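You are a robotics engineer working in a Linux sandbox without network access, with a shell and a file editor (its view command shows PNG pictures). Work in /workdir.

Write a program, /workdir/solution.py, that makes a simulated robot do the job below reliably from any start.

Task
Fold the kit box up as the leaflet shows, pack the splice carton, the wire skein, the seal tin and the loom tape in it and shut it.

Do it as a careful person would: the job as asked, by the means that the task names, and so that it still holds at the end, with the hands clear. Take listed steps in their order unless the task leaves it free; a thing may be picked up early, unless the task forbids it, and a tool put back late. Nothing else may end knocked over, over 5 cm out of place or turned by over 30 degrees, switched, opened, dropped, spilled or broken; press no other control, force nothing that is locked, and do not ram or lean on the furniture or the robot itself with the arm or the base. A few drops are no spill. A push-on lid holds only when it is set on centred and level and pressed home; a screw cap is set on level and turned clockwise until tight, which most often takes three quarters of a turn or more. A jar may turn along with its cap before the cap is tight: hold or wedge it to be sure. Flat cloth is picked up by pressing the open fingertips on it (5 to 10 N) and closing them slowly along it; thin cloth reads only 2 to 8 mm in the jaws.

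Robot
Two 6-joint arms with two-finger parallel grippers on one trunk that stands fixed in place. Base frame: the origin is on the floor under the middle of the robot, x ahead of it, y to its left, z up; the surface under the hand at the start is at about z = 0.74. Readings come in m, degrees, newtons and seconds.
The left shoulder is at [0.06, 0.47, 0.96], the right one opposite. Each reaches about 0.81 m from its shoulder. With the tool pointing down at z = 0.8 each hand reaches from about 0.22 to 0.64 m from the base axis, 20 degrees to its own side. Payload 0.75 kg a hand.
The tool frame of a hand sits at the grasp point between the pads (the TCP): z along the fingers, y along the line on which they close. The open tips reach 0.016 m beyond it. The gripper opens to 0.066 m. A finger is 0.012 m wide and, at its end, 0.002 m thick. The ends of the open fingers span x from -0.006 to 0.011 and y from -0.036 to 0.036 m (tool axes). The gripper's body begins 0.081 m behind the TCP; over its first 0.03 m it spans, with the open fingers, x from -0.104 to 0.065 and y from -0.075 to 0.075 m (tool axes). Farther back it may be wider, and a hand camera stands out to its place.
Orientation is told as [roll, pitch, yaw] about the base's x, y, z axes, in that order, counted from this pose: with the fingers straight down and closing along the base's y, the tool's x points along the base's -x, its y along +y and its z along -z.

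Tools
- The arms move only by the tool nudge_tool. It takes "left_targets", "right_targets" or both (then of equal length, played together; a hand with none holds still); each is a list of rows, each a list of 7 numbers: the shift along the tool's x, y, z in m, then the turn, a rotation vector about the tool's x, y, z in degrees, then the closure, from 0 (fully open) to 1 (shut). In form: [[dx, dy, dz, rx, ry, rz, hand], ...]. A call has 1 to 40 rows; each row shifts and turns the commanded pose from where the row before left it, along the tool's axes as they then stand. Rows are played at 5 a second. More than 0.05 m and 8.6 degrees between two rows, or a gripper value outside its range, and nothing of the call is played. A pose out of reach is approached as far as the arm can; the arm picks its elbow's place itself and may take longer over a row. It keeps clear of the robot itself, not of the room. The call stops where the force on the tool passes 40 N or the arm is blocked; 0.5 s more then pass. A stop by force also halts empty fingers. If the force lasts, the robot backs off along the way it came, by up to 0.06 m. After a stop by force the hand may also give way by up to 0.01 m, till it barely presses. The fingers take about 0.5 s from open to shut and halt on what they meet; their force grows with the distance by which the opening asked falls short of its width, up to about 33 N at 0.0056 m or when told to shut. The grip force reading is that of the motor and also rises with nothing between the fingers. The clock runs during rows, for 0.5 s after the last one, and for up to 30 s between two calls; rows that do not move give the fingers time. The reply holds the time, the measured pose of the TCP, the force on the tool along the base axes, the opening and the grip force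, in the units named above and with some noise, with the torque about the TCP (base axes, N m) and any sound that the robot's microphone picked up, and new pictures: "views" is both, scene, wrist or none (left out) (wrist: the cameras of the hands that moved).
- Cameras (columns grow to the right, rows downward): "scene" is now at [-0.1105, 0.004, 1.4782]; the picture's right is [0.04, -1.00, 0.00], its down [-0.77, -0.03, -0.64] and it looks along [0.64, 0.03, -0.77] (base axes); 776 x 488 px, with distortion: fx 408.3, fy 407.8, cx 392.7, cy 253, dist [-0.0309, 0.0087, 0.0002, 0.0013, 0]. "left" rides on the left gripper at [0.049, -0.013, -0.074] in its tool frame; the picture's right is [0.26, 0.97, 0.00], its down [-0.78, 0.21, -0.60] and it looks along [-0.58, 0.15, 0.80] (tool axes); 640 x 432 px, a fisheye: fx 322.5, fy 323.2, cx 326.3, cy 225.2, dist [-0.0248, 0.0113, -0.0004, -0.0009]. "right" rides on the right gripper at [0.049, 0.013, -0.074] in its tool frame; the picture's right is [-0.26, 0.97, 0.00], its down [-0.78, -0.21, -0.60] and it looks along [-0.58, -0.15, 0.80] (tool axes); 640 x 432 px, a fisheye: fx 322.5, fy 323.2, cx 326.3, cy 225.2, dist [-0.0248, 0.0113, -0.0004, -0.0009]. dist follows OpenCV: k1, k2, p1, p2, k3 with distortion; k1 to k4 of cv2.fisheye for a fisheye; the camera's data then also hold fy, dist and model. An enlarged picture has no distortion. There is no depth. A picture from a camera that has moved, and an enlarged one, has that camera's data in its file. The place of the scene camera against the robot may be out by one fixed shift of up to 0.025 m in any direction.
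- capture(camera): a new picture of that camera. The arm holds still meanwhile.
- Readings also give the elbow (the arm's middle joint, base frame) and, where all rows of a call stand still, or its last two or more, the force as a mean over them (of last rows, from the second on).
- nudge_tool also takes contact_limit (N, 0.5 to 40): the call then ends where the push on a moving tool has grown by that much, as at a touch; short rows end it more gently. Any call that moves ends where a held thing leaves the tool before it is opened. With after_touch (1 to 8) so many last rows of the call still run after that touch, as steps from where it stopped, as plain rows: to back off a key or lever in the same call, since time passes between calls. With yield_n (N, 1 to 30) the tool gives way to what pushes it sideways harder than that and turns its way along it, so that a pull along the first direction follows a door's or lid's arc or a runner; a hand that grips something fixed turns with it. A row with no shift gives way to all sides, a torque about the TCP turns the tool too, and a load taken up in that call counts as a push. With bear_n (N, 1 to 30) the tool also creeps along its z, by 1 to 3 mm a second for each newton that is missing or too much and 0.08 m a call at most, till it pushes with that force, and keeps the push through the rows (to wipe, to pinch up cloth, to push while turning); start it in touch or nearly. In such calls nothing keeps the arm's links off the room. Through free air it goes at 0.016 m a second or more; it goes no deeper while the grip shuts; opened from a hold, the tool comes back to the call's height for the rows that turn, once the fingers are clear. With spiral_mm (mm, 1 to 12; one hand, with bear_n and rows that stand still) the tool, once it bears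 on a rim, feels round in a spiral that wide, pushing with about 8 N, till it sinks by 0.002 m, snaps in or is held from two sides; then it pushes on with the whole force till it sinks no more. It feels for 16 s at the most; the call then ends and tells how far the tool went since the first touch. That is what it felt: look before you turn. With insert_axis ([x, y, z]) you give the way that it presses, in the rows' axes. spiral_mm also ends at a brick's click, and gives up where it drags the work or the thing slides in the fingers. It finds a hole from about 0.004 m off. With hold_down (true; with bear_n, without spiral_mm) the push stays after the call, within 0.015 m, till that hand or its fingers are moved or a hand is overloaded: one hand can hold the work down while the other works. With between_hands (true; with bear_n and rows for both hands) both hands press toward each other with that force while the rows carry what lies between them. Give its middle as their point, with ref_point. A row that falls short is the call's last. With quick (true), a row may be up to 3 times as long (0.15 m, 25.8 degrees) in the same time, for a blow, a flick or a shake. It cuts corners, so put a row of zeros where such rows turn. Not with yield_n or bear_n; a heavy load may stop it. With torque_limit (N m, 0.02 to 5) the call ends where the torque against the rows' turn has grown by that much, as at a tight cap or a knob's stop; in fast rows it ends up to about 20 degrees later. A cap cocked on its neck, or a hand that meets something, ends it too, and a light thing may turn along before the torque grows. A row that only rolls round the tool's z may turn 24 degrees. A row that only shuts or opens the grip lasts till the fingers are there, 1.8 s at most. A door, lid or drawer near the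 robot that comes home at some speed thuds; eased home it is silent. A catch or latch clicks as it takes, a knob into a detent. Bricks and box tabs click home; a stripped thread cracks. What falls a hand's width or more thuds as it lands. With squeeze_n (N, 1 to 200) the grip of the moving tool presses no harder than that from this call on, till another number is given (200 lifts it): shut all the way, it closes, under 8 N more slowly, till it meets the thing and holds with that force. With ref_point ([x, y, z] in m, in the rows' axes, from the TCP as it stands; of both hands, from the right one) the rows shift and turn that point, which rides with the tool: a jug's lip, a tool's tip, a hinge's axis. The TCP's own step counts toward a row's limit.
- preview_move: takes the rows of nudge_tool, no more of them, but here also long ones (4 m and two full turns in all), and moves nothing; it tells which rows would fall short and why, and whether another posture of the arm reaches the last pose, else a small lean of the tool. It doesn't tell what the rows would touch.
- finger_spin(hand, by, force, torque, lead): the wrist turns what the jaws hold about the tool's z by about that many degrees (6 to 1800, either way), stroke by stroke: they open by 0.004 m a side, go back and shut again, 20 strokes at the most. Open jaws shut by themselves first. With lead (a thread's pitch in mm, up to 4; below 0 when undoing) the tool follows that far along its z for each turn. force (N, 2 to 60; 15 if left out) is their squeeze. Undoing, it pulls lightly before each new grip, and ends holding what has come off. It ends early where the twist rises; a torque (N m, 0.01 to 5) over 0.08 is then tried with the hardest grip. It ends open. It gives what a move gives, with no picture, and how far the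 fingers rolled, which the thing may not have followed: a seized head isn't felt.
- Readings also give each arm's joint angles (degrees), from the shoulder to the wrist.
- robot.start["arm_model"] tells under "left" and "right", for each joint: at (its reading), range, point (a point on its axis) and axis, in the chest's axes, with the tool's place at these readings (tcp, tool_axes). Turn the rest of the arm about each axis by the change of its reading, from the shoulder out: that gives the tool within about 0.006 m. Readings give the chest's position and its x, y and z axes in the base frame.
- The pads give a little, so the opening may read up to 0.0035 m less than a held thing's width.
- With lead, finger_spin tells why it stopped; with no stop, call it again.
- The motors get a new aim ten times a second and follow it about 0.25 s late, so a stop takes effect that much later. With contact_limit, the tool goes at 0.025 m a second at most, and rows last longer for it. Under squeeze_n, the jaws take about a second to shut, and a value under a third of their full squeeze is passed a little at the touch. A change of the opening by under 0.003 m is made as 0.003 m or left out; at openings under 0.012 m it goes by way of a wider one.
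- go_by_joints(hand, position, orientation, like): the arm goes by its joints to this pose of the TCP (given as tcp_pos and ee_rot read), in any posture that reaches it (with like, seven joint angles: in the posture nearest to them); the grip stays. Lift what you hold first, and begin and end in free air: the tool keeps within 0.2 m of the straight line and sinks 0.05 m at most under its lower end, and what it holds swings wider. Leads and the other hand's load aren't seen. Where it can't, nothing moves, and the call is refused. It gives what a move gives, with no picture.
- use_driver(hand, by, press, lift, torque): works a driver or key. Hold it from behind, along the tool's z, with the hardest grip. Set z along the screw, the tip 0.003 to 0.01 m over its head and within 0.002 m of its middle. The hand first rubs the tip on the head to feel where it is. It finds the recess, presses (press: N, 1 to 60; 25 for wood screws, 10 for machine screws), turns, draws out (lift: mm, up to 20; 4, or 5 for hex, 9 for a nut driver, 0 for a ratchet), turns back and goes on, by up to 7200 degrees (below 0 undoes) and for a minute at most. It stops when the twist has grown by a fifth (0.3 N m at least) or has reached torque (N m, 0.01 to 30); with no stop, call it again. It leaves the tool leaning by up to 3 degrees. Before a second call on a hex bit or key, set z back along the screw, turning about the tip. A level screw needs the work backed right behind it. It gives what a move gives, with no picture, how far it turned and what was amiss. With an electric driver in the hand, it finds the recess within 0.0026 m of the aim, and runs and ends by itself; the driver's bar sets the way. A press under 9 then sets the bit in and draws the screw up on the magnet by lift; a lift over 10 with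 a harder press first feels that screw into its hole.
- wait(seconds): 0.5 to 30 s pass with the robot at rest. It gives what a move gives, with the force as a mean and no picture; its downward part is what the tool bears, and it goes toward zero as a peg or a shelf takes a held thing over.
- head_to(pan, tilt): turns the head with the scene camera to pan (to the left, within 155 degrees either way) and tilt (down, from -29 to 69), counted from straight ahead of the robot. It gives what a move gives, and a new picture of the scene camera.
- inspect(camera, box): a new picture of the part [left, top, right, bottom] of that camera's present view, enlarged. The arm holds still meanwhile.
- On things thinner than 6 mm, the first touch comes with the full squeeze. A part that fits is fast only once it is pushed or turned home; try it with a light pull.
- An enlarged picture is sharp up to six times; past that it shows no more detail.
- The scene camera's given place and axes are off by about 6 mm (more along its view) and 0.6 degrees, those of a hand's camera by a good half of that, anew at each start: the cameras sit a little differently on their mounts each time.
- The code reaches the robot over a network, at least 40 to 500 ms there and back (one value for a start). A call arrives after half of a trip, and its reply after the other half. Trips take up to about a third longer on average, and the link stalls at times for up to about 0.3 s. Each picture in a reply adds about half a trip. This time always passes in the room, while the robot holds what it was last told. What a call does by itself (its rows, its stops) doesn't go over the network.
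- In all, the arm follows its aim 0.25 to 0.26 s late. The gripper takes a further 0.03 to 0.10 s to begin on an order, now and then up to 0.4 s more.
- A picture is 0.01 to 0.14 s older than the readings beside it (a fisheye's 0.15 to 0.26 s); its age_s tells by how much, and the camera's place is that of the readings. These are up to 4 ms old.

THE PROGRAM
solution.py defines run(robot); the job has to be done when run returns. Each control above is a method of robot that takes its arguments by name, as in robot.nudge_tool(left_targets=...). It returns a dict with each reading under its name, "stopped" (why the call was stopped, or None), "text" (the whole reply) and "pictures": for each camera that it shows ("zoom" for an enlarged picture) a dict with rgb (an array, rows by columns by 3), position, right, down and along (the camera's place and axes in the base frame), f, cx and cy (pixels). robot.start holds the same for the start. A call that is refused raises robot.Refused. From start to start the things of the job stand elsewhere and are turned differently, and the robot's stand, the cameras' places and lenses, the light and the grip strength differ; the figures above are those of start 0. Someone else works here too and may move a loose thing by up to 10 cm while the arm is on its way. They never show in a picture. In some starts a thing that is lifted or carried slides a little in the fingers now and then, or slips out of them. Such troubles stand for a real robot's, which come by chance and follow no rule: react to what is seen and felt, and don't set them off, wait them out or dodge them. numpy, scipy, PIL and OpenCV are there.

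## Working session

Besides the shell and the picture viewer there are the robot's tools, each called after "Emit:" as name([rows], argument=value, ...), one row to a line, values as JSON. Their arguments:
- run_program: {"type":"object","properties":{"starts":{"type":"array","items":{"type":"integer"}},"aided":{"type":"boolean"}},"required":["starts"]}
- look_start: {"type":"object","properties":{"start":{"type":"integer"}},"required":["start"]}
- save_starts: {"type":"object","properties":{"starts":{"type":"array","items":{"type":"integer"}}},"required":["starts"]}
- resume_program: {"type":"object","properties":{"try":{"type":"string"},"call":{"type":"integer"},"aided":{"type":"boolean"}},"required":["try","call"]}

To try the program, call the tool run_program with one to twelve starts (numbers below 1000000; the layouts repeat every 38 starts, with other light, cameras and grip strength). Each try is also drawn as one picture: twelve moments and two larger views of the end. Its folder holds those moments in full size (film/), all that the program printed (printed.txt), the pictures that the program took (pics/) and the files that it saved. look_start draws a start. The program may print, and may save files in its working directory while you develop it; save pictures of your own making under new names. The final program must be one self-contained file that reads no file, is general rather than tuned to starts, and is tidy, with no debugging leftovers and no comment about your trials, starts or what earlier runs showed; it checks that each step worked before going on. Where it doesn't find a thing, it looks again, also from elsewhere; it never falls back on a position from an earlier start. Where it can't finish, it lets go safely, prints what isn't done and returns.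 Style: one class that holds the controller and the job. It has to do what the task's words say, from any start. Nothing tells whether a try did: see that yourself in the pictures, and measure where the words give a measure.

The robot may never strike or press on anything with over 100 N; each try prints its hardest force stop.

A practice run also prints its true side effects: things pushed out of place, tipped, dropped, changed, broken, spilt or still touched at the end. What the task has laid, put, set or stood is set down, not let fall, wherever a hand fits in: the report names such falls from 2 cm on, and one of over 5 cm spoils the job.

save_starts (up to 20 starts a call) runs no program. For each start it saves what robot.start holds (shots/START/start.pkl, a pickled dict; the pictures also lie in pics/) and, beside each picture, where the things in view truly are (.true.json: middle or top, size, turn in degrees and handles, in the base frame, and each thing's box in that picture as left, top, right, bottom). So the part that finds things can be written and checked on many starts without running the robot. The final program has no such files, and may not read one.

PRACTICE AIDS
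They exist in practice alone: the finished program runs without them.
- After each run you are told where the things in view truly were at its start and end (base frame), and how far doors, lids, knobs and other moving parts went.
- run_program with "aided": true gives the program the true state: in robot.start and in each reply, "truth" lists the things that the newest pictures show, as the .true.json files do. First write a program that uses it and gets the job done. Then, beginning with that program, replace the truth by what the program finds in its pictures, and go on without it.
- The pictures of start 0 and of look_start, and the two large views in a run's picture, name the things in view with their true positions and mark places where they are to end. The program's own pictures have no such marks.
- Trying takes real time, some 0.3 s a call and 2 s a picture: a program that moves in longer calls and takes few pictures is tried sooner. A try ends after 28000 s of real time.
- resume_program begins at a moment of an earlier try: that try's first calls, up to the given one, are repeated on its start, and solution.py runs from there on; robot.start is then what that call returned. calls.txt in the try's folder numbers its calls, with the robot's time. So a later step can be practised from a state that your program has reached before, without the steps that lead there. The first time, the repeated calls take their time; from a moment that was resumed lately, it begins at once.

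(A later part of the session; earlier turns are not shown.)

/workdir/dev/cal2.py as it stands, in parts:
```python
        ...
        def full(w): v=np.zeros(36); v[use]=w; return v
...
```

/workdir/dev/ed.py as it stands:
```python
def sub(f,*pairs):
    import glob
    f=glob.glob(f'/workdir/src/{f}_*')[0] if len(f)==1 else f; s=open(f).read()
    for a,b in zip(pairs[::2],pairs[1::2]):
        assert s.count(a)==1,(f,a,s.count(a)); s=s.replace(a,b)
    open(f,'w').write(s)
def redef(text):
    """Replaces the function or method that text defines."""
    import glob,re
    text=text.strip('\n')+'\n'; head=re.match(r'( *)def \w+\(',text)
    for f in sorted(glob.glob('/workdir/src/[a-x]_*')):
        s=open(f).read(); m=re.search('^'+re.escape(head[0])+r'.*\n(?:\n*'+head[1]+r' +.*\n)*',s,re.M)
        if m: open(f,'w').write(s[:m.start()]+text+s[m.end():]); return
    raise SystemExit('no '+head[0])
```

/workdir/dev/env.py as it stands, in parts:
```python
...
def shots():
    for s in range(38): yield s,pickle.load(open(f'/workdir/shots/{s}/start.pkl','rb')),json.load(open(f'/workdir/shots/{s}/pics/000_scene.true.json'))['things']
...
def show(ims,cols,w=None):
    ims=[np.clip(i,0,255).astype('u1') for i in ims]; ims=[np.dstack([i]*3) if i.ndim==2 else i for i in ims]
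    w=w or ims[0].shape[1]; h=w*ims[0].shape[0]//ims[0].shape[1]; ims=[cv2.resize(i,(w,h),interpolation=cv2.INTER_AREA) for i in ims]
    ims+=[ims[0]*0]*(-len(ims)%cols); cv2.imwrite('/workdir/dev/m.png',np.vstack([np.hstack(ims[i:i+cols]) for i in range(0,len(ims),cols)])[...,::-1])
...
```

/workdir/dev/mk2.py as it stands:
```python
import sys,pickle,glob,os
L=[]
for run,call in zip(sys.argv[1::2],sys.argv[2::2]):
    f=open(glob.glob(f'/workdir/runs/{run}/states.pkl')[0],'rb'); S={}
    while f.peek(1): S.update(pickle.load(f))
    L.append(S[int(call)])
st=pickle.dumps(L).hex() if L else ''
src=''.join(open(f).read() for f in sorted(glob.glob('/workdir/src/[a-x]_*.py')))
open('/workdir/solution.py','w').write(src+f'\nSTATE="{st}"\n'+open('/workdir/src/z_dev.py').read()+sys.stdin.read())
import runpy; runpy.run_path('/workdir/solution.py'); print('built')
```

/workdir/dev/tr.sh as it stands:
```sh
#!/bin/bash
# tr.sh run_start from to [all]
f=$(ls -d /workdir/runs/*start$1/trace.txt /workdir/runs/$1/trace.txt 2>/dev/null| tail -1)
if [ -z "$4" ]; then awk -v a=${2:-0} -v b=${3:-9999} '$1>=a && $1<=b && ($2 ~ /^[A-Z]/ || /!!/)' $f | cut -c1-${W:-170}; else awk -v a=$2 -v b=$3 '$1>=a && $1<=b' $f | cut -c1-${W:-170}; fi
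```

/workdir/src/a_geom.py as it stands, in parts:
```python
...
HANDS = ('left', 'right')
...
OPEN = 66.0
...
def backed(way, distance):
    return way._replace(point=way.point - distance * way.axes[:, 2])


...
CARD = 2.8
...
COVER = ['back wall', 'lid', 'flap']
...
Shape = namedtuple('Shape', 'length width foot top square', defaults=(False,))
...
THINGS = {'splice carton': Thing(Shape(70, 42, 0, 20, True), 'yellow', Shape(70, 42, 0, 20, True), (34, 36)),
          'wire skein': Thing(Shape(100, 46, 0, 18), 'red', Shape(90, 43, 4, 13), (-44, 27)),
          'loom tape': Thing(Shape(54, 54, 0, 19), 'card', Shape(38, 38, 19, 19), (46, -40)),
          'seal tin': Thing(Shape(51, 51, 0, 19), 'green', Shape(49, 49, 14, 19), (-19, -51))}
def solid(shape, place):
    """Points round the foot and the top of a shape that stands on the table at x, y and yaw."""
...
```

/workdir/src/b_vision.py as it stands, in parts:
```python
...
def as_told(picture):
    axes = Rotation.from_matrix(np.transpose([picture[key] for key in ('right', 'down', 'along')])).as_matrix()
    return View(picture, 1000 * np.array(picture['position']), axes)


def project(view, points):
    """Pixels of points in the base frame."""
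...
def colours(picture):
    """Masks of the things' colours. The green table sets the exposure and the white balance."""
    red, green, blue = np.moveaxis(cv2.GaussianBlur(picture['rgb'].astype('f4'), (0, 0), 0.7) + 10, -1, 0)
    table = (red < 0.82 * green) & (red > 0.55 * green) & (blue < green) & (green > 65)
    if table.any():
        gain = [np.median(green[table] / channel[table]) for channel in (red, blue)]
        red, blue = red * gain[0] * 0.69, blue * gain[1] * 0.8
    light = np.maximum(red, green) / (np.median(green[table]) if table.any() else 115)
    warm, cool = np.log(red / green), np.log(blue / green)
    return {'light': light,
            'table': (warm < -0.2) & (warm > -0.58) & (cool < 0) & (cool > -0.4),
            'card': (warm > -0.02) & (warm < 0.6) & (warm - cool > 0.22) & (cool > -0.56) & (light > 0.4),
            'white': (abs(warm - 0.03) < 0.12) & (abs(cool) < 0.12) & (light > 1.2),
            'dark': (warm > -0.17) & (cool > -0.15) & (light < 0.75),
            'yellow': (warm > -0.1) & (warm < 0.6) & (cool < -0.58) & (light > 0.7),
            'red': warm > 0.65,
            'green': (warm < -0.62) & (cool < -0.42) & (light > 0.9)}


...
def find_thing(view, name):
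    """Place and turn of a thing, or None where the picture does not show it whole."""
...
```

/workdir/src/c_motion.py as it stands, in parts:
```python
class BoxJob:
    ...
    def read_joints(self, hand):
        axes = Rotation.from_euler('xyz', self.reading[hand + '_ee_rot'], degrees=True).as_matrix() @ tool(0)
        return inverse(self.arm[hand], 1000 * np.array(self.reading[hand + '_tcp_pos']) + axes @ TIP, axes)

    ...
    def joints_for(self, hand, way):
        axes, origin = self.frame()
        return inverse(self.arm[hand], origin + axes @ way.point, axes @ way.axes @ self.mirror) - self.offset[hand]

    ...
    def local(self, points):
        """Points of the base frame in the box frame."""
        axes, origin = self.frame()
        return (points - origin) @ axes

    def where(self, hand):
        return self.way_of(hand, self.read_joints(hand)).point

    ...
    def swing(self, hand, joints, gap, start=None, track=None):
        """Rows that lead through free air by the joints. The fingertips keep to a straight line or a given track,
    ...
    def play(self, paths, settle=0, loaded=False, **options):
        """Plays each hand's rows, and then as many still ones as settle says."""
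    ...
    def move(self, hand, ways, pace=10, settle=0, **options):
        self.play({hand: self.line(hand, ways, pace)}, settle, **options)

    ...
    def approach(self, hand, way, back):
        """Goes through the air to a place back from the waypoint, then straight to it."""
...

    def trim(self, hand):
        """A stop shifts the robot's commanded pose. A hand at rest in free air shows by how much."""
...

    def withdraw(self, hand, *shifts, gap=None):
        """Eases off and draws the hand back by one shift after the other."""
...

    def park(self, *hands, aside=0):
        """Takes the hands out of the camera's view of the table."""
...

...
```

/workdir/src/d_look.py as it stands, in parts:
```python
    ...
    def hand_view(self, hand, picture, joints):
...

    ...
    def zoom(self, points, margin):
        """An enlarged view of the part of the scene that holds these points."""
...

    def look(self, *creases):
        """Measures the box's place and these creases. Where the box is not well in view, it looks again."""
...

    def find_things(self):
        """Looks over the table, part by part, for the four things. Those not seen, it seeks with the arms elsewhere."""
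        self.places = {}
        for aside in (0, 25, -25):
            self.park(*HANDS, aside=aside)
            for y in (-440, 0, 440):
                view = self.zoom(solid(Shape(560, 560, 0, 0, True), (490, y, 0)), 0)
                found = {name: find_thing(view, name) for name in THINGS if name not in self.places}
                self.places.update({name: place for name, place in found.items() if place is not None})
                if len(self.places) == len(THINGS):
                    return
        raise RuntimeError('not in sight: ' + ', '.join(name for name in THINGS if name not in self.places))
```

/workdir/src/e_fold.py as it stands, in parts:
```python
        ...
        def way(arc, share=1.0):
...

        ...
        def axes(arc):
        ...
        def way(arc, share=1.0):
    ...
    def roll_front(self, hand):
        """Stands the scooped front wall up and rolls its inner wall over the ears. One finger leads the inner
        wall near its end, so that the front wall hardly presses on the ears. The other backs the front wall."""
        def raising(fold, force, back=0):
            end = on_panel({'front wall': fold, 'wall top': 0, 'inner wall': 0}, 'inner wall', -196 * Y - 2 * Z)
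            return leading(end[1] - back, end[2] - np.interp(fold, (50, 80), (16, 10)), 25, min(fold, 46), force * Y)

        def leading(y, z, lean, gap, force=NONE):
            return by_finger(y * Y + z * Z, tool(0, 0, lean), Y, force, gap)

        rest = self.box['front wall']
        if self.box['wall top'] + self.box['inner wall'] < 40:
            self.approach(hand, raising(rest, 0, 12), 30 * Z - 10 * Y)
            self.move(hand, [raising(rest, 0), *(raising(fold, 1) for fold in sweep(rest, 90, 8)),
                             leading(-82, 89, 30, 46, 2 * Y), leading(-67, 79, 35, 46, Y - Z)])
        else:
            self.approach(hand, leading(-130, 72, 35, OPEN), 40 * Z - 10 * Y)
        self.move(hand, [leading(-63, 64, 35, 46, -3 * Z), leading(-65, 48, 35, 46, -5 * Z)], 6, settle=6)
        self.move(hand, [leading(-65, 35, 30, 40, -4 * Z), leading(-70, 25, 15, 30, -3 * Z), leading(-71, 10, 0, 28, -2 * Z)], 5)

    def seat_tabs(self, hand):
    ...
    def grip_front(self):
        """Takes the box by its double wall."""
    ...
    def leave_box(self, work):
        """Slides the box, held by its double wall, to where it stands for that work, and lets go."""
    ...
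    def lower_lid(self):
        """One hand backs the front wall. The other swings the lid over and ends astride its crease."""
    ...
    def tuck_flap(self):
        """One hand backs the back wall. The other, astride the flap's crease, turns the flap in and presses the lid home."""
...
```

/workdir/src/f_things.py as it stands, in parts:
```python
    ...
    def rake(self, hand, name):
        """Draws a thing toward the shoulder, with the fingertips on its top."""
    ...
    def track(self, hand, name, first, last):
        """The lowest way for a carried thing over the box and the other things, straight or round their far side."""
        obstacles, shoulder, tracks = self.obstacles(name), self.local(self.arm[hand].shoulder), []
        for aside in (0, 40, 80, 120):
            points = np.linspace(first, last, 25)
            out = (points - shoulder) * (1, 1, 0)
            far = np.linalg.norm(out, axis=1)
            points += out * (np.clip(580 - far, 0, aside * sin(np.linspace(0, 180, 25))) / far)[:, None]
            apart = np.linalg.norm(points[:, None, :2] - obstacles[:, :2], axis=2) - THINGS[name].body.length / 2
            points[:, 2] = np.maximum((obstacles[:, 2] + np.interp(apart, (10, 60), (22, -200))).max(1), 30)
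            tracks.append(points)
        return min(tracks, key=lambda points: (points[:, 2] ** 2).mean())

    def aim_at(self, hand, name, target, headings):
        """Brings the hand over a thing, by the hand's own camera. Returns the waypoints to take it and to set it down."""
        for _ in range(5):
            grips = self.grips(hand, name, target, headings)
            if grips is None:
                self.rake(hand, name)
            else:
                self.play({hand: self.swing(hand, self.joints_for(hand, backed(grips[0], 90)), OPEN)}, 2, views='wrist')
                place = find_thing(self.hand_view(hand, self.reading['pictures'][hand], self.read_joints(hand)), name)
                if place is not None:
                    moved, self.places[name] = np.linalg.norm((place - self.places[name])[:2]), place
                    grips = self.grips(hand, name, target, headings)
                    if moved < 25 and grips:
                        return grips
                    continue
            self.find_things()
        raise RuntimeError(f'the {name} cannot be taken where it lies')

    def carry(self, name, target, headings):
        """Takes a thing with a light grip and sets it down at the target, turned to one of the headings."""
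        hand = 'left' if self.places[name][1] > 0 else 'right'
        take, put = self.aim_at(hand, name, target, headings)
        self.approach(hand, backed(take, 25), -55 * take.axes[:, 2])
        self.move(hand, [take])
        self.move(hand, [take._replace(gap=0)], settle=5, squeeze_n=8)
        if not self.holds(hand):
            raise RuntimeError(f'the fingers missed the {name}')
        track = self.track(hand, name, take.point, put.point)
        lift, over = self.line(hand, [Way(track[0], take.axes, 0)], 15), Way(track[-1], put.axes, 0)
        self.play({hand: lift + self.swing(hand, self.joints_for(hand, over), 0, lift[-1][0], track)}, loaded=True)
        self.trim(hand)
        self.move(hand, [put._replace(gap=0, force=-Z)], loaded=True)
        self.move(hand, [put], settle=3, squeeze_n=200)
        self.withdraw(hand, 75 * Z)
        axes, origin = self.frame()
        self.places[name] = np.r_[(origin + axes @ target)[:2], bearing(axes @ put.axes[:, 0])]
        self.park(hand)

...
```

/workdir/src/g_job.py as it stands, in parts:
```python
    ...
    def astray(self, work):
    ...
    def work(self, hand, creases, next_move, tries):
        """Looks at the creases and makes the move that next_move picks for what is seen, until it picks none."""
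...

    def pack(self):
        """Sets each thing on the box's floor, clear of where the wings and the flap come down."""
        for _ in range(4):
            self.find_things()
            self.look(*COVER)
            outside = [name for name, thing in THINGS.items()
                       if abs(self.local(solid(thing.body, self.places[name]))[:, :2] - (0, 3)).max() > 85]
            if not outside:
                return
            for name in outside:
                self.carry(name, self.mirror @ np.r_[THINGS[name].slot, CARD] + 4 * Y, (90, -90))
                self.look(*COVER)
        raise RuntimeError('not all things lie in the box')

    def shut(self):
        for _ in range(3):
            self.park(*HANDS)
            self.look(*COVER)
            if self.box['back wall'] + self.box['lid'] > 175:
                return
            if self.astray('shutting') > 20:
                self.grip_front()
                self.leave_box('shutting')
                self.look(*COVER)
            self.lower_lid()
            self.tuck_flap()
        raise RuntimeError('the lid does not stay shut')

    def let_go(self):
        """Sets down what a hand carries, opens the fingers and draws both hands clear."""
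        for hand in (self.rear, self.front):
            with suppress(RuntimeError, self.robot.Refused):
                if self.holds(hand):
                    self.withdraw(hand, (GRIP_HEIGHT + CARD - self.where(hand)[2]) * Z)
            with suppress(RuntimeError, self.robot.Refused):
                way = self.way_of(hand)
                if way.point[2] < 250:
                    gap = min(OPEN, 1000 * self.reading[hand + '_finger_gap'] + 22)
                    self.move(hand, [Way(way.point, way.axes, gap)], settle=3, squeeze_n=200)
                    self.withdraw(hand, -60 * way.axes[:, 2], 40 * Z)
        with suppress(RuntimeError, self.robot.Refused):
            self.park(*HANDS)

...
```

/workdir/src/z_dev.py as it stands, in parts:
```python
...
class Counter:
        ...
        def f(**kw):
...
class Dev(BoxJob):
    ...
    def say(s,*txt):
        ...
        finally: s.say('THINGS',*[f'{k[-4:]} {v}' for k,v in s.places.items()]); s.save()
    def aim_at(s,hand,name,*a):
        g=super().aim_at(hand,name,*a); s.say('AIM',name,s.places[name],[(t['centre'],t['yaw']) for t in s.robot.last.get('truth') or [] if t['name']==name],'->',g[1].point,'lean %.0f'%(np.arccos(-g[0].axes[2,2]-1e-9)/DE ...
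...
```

```bash
cd /workdir && W=170 dev/tr.sh 6 17 70 a | grep -v -E "park|trim" | sed -n '18,48p'; W=170 dev/tr.sh 6 268 276 a
```

```text
31   carry r 3,-384,7 e0,3,1 F0,0,0 g66.0 | 
32   carry r 2,-385,6 e-1,1,0 F0,0,5 g51.9 | 
33   carry r 7,-418,30 e0,1,0 F3,1,-1 g51.9 | 
34   carry r 6,-418,6 e0,1,0 F1,0,2 g51.9 | 
35   carry r 6,-418,6 e-1,1,0 F0,0,-1 g62.8 | 
36   withdra r 5,-419,80 e-2,0,-1 F0,0,-2 g62.8 | 
37 DO carry seal tin
38   aim_at r 62,-289,94 e-2,3,-2 F-4,-2,1 g65.8 | 
38 AIM seal tin [ 505.7 -287.7  720. ] [([0.506, -0.29, 0.749], 58.0)] -> [ 191.5 -379.1    6. ] lean 0
39   approac r 64,-290,86 e0,3,0 F2,0,1 g65.8 | 
40   approac r 65,-293,31 e1,0,0 F1,0,2 g65.8 | 
41   carry r 73,-296,16 e9,-3,10 F2,-1,11 g65.4 | 
42   carry r 62,-295,2 e-2,-2,-4 F-1,0,2 g0.0 | 
42 TROUBLE the fingers missed the seal tin
43 PIC | 
44   let_go l -170,383,242 e-1,0,1 F2,-1,0 g66.0 | 
45   withdra l -172,381,338 e0,0,-3 F-2,0,-2 g66.0 | 
46   let_go r 62,-295,2 e-2,-2,-4 F0,-1,0 g22.1 | 
47   withdra r 62,-295,104 e-2,-2,-2 F-1,1,-1 g22.1 | 
48 STEP making room t=91
51 THINGS rton [ 518.1 -398.3   96.4] tape [ 422.4 -395.9 -585. ]  tin [ 454.5 -250.8  645. ] kein [658.1 436.2 139.9]
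51 DO carry seal tin
52   aim_at r 5,-269,96 e-1,-2,0 F-3,-1,0 g65.8 | 
52 AIM seal tin [ 454.3 -251.4 -495. ] [([0.454, -0.254, 0.749], 60.0)] -> [ 191.5 -379.1    6. ] lean 0
53   approac r 7,-270,86 e0,-1,0 F1,0,1 g65.8 | 
54   approac r 7,-270,31 e1,-1,0 F0,0,1 g65.8 | 
55   carry r 6,-269,7 e0,0,1 F0,0,1 g65.8 | 
56   carry r 4,-270,4 e-2,-2,-2 F-2,-1,0 g49.9 | 
57   carry r 192,-382,29 e1,-3,-1 F-5,0,0 g49.9 | 
58   carry r 191,-378,4 e0,1,-2 F1,0,1 g49.9 | 
59   carry r 192,-378,4 e0,1,-2 F1,0,-2 g60.0 | 
268   park r -5,-366,242 e3,-2,1 F3,0,1 g65.5 | 
269 LOOK 0.002 X=436(-0) Y=-49(+2) YA=-1(+0) fW=23(-2) wT=3 iW=2 fS=80(+3) nS=80(-1)
269 DO roll_front
270   approac r 2,-221,49 e2,0,2 F-2,-1,2 g22.6 | 
271   approac r 1,-211,20 e1,0,3 F-2,-1,1 g22.6 | 
272   roll_fr r 2,-87,68 e2,-1,3 F1,-2,5 g45.1 | iW=13 wT=25 fW=94 ffE=104 nfE=117 nS=81
273   roll_fr r 3,-83,41 e3,1,6 F0,1,15 g46.4 | wT=66 iW=18 fW=92 ffE=110 nfE=110 nS=84 fS=84
274   roll_fr r 5,-80,42 e0,0,0 F0,0,8 g29.8 !!['stopped in row 8 (right hand): the force on the tool passed its limit at 41 N (the readings are from after the stop); the
274 TROUBLE a move was cut short (stopped in row 8 (right hand): the force on the tool passed its limit at 41 N (the readings are from after the stop); the commanded pose
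275 PIC | 
```

```bash
cd /workdir && cat dev/env.py | head -50; ls runs/092_start31/pics/*.png | tail -12 | xargs -n1 basename | tr '\n' ' '; cat runs/092_start31/pics/$(ls runs/092_start31/pics | tail -2 | head -1)
```

```text
import glob,pickle,json,sys,time
exec(''.join(open(f).read() for f in sorted(glob.glob('/workdir/src/[a-x]_*.py'))))
np.set_printoptions(precision=2,suppress=True,linewidth=200)
def surveys():
    for f in sorted(glob.glob('/workdir/runs/082*/survey.pkl')): yield int(f.split('start')[1].split('/')[0]),pickle.load(open(f,'rb'))
def shots():
    for s in range(38): yield s,pickle.load(open(f'/workdir/shots/{s}/start.pkl','rb')),json.load(open(f'/workdir/shots/{s}/pics/000_scene.true.json'))['things']
POSE=np.array(json.load(open('/workdir/dev/true_pose.json')))*(1000,1000,1/DEG)
def show(ims,cols,w=None):
    ims=[np.clip(i,0,255).astype('u1') for i in ims]; ims=[np.dstack([i]*3) if i.ndim==2 else i for i in ims]
    w=w or ims[0].shape[1]; h=w*ims[0].shape[0]//ims[0].shape[1]; ims=[cv2.resize(i,(w,h),interpolation=cv2.INTER_AREA) for i in ims]
    ims+=[ims[0]*0]*(-len(ims)%cols); cv2.imwrite('/workdir/dev/m.png',np.vstack([np.hstack(ims[i:i+cols]) for i in range(0,len(ims),cols)])[...,::-1])
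def logs(pat='*'):
    for f in sorted(glob.glob(f'/workdir/runs/{pat}/log.pkl')):
        for e in pickle.load(open(f,'rb')):
            if isinstance(e,tuple) and len(e)==5 and isinstance(e[1],dict): yield (f.split('/')[-2],)+tuple(e)
463_zoom.png 464_zoom.png 470_zoom.png 471_zoom.png 472_zoom.png 475_zoom.png 476_zoom.png 477_zoom.png 479_zoom.png 480_zoom.png 481_zoom.png 482_zoom.png {"position": [-0.1129, -0.0001, 1.475], "right": [-0.0014, -1.0, 0.0], "down": [-0.7884, 0.0011, -0.6152], "along": [0.6152, -0.0008, -0.7884], "f": 1305.5, "cx": 485.1, "cy": 181.2, "age_s": 0.028}
```

```bash
cd /workdir && cat >> dev/env.py <<'E'
def load(f):
    p=json.load(open(f[:-3]+'json')); p['rgb']=cv2.imread(f)[...,::-1].copy(); return p
E
cat > dev/t.py <<'E'
exec(open('/workdir/dev/env.py').read())
ims=[]
for n in (480,482):
    p=load(f'/workdir/runs/092_start31/pics/{n}_zoom.png'); v=as_told(p); m=colours(p)
    print({k:find_thing(v,k) for k in THINGS})
    c=project(v,np.array([411,-98,759.])).astype(int); sl=np.s_[max(0,c[1]-80):c[1]+80,c[0]-110:c[0]+110]
    ims+=[p['rgb'][sl],255*m['green'][sl]]
    print(m['light'][c[1]-8:c[1]+9:4,c[0]-8:c[0]+9:4],p['rgb'][c[1]-8,c[0]-8:c[0]+9:4])
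show(ims,4,300)
E
python3 dev/t.py
```

```text
{'splice carton': array([419.31,  12.81, 114.81]), 'wire skein': array([350.08, -23.93, 115.07]), 'loom tape': array([458.98, -46.16, 592.5 ]), 'seal tin': None}
[[1.38 1.34 1.33 1.31 0.7 ]
 [1.39 1.37 1.35 1.32 1.28]
 [1.39 1.38 1.35 1.35 1.32]
 [1.38 1.39 1.36 1.34 1.32]
 [1.52 1.39 1.38 1.37 1.32]] [[ 87 170 111]
 [ 83 165 106]
 [ 81 163 105]
 [ 79 160 101]
 [ 39  64  32]]
{'splice carton': array([418.8 ,  12.77, 114.95]), 'wire skein': array([350.21, -23.91, 114.93]), 'loom tape': array([ 458.91,  -46.23, -457.5 ]), 'seal tin': None}
[[1.35 1.34 1.32 1.3  1.27]
 [1.36 1.35 1.33 1.33 1.28]
 [1.37 1.37 1.34 1.34 1.29]
 [1.37 1.36 1.34 1.33 1.31]
 [1.37 1.36 1.35 1.32 1.3 ]] [[ 84 167 105]
 [ 83 166 106]
 [ 81 163 104]
 [ 79 160 100]
 [ 78 156  99]]
```

View /workdir/dev/m.png

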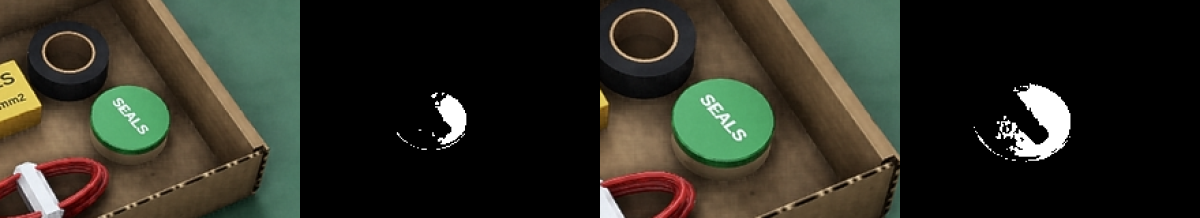

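```bash
cd /workdir && cat > dev/t.py <<'E'
exec(open('/workdir/dev/env.py').read())
def chans(picture):
    red, green, blue = np.moveaxis(cv2.GaussianBlur(picture['rgb'].astype('f4'), (0, 0), 0.7) + 10, -1, 0)
    table = (red < 0.82 * green) & (red > 0.55 * green) & (blue < green) & (green > 65)
    gain = [np.median(green[table] / channel[table]) for channel in (red, blue)]
    red, blue = red * gain[0] * 0.69, blue * gain[1] * 0.8
    return [c/np.median(green[table]) for c in (red,green,blue)]
R=[]
pics=[(f'{s}{c[0]}',st['pictures'][c]) for s,st,_ in shots() for c in ('scene','left','right')]+[(f[14:],load(f)) for f in sorted(glob.glob('/workdir/runs/0[89][2-4]*/pics/*.png'))[::7]]
for n,p in pics:
    r,g,b=chans(p); m=colours(p); er=lambda k,n=3:cv2.erode(m[k].astype('u1'),np.ones((n,n)))>0
    G=2*g-r-b; Yl=g-b
    q=lambda a,k,t,n=3:np.percentile(a[er(k,n)],t) if er(k,n).sum()>60 else np.nan
    R.append([q(G,'table',99.9,5),q(G,'green',10),q(G,'green',50),q(Yl,'card',99.9,5),q(Yl,'yellow',50),q(r-g,'card',99.9,5),q(r-g,'red',50)])
R=np.array(R); print(len(R)); print(np.nanpercentile(R,[0,2,10,50,90,98,100],axis=0))
E
python3 dev/t.py
```

```text
271
[[0.57 1.08 1.15 0.24 0.5  0.21 0.5 ]
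 [0.59 1.11 1.15 0.3  0.53 0.22 0.54]
 [0.6  1.17 1.27 0.32 0.64 0.25 0.64]
 [0.65 1.28 1.4  0.34 0.83 0.31 0.83]
 [0.73 1.36 1.5  0.37 0.94 0.39 0.93]
 [0.84 1.47 1.56 0.54 1.   0.47 1.07]
 [1.08 1.49 1.69 0.67 1.11 0.53 1.22]]
```

```bash
cd /workdir && python3 - <<'E'
import sys,re; sys.path.insert(0,'/workdir/dev')
from ed import *
sub('b','''    light = np.maximum(red, green) / (np.median(green[table]) if table.any() else 115)
    warm, cool = np.log(red / green), np.log(blue / green)
''','''    level = np.median(green[table]) if table.any() else 115
    light, warm, cool = np.maximum(red, green) / level, np.log(red / green), np.log(blue / green)
''',"(warm < 0.6) & (cool < -0.58) & (light > 0.7),","(warm < 0.6) & (light > 0.7) & ((cool < -0.58) | (green - blue > 0.6 * level)),",
"(warm < -0.62) & (cool < -0.42) & (light > 0.9)}","(warm < -0.3) & (2 * green - red - blue > 0.95 * level)}")
sub('f',"np.interp(apart, (10, 60), (22, -200))","np.interp(apart, (25, 250), (22, -200))")
redef('''
    def aim_at(self, hand, name, target, headings):
        """Brings the hand down over a thing, by the hand's own camera. Returns the waypoints to take it and to set it down."""
        height = 90
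        for _ in range(8):
            grips = self.grips(hand, name, target, headings)
            if grips is None:
                if np.linalg.norm(self.places[name][:2] - self.arm[hand].shoulder[:2]) < 500:
                    break
                self.rake(hand, name)
                self.find_things()
                continue
            over = backed(grips[0], height)
            self.play({hand: self.swing(hand, self.joints_for(hand, over), OPEN)}, 2, views='wrist')
            self.trim(hand)
            place = find_thing(self.hand_view(hand, self.reading['pictures'][hand], self.read_joints(hand)), name)
            still = place is not None and np.linalg.norm((place - self.places[name])[:2]) < height / 4
            if place is not None:
                self.places[name] = place
            grips = self.grips(hand, name, target, headings)
            if still and grips and height < 90:
                return grips
            if height < 90:
                self.withdraw(hand, 60 * Z)
            if place is None:
                self.find_things()
            height = 30 if still and grips else 90
        raise RuntimeError(f'the {name} cannot be taken where it lies')
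''')
sub('f','''        self.approach(hand, backed(take, 25), -55 * take.axes[:, 2])
        self.move(hand, [take])
''','''        self.move(hand, [backed(take, 25), take])
        if self.where(hand)[2] > take.point[2] + 7:
            raise RuntimeError(f'the fingers did not pass beside the {name}')
''')
sub('e','''        self.move(hand, [leading(-63, 64, 35, 46, -3 * Z), leading(-65, 48, 35, 46, -5 * Z)], 6, settle=6)
        self.move(hand, [leading(-65, 35, 30, 40, -4 * Z), leading(-70, 25, 15, 30, -3 * Z), leading(-71, 10, 0, 28, -2 * Z)], 5)
''','''        self.move(hand, [leading(-61, 64, 35, 50, -3 * Z), leading(-60, 48, 35, 50, -5 * Z)], 6, settle=6)
        self.move(hand, [leading(-57, 33, 32, 50, -4 * Z), leading(-61, 26, 24, 42, -3 * Z)], 4, settle=2)
        self.move(hand, [leading(-70, 18, 15, 30, -2 * Z), leading(-71, 10, 0, 28, -2 * Z)], 5)
''')
sub('d','''            for y in (-440, 0, 440):
                view = self.zoom(solid(Shape(560, 560, 0, 0, True), (490, y, 0)), 0)
''','''            for view in self.table_views():
''','''    def find_things(self):
        """Looks over the table, part by part, for the four things. Those not seen, it seeks with the arms elsewhere."""
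''','''    def table_views(self):
        """The table, part by part from the scene camera, and then from the hands."""
        for y in (-440, 0, 440):
            yield self.zoom(solid(Shape(560, 560, 0, 0, True), (490, y, 0)), 0)
        for hand in HANDS:
            yield self.hand_view(hand, self.robot.capture(camera=hand)['pictures'][hand], self.read_joints(hand))

    def find_things(self):
        """Looks for the four things. Those not seen, it seeks with the arms elsewhere."""
''')
sub('g',"if way.point[2] < 250:","if way.point[2] < 225:")
redef('''
    def pack(self):
        """Sets each thing on the box's floor, clear of where the wings and the flap come down."""
        for _ in range(4):
            self.find_things()
            self.look(*COVER)
            outside = [name for name, thing in THINGS.items()
                       if abs(self.local(solid(thing.body, self.places[name]))[:, :2] - (0, 3)).max() > 85]
            if not outside:
                return
            for name in outside:
                self.put_box('packing')
                self.carry(name, self.free_slot(name), (90, -90))
        raise RuntimeError('not all things lie in the box')

    def free_slot(self, name):
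        """The thing's slot or, where another lies in the way, the nearest free place on the box's floor."""
        length, width = THINGS[name].body[:2]
        x, y = np.meshgrid(np.linspace(-1, 1, 45) * (74 - width / 2), np.linspace(-1, 1, 45) * (78 - length / 2))
        spots = np.c_[x.ravel(), y.ravel() + 4, np.full(x.size, CARD)]
        others = self.local(np.vstack([np.linspace(ring, ring.mean(0), 3).reshape(-1, 3) for ring in (
            solid(THINGS[other].body, place) for other, place in self.places.items() if other != name)]))
        apart = np.maximum(abs(spots[:, None] - others)[..., :2] - (0, (length - width) / 2), 0)
        room = np.linalg.norm(apart, axis=2).min(1) - width / 2
        wish = self.mirror @ np.r_[THINGS[name].slot, CARD] + 4 * Y
        return spots[np.argmin(np.linalg.norm(spots - wish, axis=1) + 30 * np.maximum(9 - room, 0))]

    def put_box(self, work):
        """Looks at the folded box and, if need be, slides it to where it stands for that work."""
        self.park(*HANDS)
        self.look(*COVER)
        if self.astray(work) > 24:
            self.grip_front()
            self.leave_box(work)
            self.look(*COVER)
''')
E
W=170 dev/tr.sh 7 392 425 a | grep -v trim
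```

```text
392 LOOK 0.007 X=407(-2) Y=-51(+2) YA=-23(+0) bW=30(-4) LI=16(+6) FL=50(-3)
393   approac l -22,-93,80 e-2,0,0 F-3,3,0 g28.5 | bW=38 LI=6
394   approac l -21,-92,22 e-1,1,2 F0,0,1 g28.5 | LI=4
395   grip_fr l -21,-92,21 e-1,1,1 F-2,0,6 g8.4 | iW=92 bW=36 LI=8
396   leave_b l -21,-93,21 e-1,0,1 F3,-3,-2 g8.4 | X=413 Y=18 YA=-0
397   withdra l -22,-94,90 e-2,-1,0 F0,-1,-2 g27.6 | wT=88
398   park l 2,-404,237 e-4,-1,-3 F1,0,-1 g27.6 | LI=10 bW=34
399 LOOK 0.006 X=411(-2) Y=20(+2) YA=-0(+0) bW=31(-3) LI=15(+5) FL=51(-2)
399 DO lower_lid
400   approac l -3,-140,67 e-3,0,2 F-2,1,1 g0.0 | 
401   approac l -1,-100,26 e-1,0,1 F-2,1,1 g0.0 | 
402   approac r 0,375,129 e0,-1,-1 F1,0,1 g66.0 | 
403   approac r 0,286,111 e0,-1,1 F-3,-1,2 g66.0 | 
404   lower_l r -2,193,165 e-2,2,0 F-2,-2,1 g66.0 | LI=15 bW=57
405   lower_l r 2,126,57 e2,2,0 F-2,-2,2 g65.7 | bW=76 LI=18
406   lower_l r 1,101,65 e1,4,0 F-2,-3,1 g65.7 | bW=90 fbE=90
407   lower_l r 7,86,61 e7,9,-1 F-2,-4,1 g65.4 | LI=38 X=416 Y=21
408   lower_l r 7,77,55 e7,7,1 F-1,-4,2 g65.7 | LI=63
408 DO tuck_flap
409   withdra l -2,-151,179 e-2,-1,-1 F0,0,-1 g0.0 | X=414 Y=24
410   approac l -1,-46,175 e-1,-1,-1 F-3,4,-1 g45.6 | 
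411   approac l 0,-74,104 e0,-1,-2 F0,0,1 g45.6 | LI=70
412   tuck_fl r 2,75,58 e2,2,0 F3,2,-3 g66.0 | 
413   tuck_fl r -2,73,59 e-2,0,1 F0,-5,-4 g66.0 l 0,-63,99 e0,0,0 F3,4,1 g31.0 | FL=112 bW=86 LI=76 nbE=89 Y=20
414   tuck_fl r -1,73,60 e-1,-1,2 F0,-6,-3 g66.0 l -1,-70,62 e-1,2,0 F0,4,2 g30.7 | bW=87 LI=88
415   tuck_fl r 0,75,59 e0,2,1 F1,0,0 g66.0 l -1,-87,66 e-1,-2,-2 F-2,3,1 g49.6 | FL=90 X=410 Y=21
416   tuck_fl l -1,-89,42 e-1,-3,-5 F0,0,4 g49.9 | FL=87 bW=89 nbE=91 LI=93
417   withdra r -1,85,147 e-1,2,-1 F0,1,-2 g66.0 | 
418   withdra l 1,-89,136 e1,-3,-1 F0,0,-2 g49.6 | 
419   park l 4,-404,238 e0,-1,-2 F2,0,0 g49.6 r 9,437,240 e-3,3,-2 F1,-1,-2 g66.0 | 
420 LOOK 0.006 X=408(-3) Y=22(+0) YA=1(+0) bW=91(+3) LI=98(+4) FL=48(-38)
```

```bash
cd /workdir && python3 - <<'E'
import sys,re; sys.path.insert(0,'/workdir/dev')
from ed import *
sub('g',"if self.astray(work) > 24:","if self.astray(work) > 24 and self.box['back wall'] + self.box['lid'] < 120:","Looks at the folded box and, if need be, slides it","Looks at the folded box and, while it is open, slides it")
redef('''
    def shut(self):
        for left in (2, 1, 0):
            self.put_box('shutting')
            if self.box['back wall'] + self.box['lid'] > 175:
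                return
            if left:
                self.lower_lid()
                self.tuck_flap()
        raise RuntimeError('the lid does not stay shut')
''')
sub('z',"    def aim_at(s,","""    def hand_view(s,hand,*a):
        v=super().hand_view(hand,*a); f=sys._getframe(1)
        if f.f_code.co_name=='aim_at': s.say('SEE',f.f_locals['height'],find_thing(v,f.f_locals['name']))
        return v
    def aim_at(s,""")
E
python3 dev/mock3.py 6 7 11 30 17 33 8| tail -12
echo 'def run(robot): Dev(robot).go(patience=2)' | python3 dev/mk2.py
```

```text
6 e=339 l=750 808s ok set kein [660 438]; set tape [ 423 -399]; set  tin [ 612 -398]; leave_box:item tin 2
7 e=294 l=630 762s ok set rton [ 633 -453]; set tape [ 627 -357]; set  tin [ 627 -270]
8 e=291 l=660 777s ok raked splice carton; set rton [ 624 -408]; set kein [648 423]; set tape [ 489 -399]; leave_box:item tin 3
11 e=213 l=603 786s ok set rton [ 600 -348]; set kein [348 423]; carry:leaf 5; set tape [ 591 -444]; set  tin [ 519 -471]; hold:plat 10
17 e=288 l=717 792s ok rake:sing 12; raked splice carton; set rton [ 624 -408]; set kein [645 410]; set tape [ 363 -399]; set  tin [ 495 -399]; leave_box:item tin 3
30 e=207 l=600 749s ok set kein [615 341]; set  tin [ 549 -399]; lever_side:leaf 8; leave_box:item tin 3
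33 e=285 l=627 797s ok set rton [ 561 -408]; set kein [642 438]; set tape [ 375 -399]; raked seal tin; set  tin [ 468 -399]; leave_box:item tin 3
built
```

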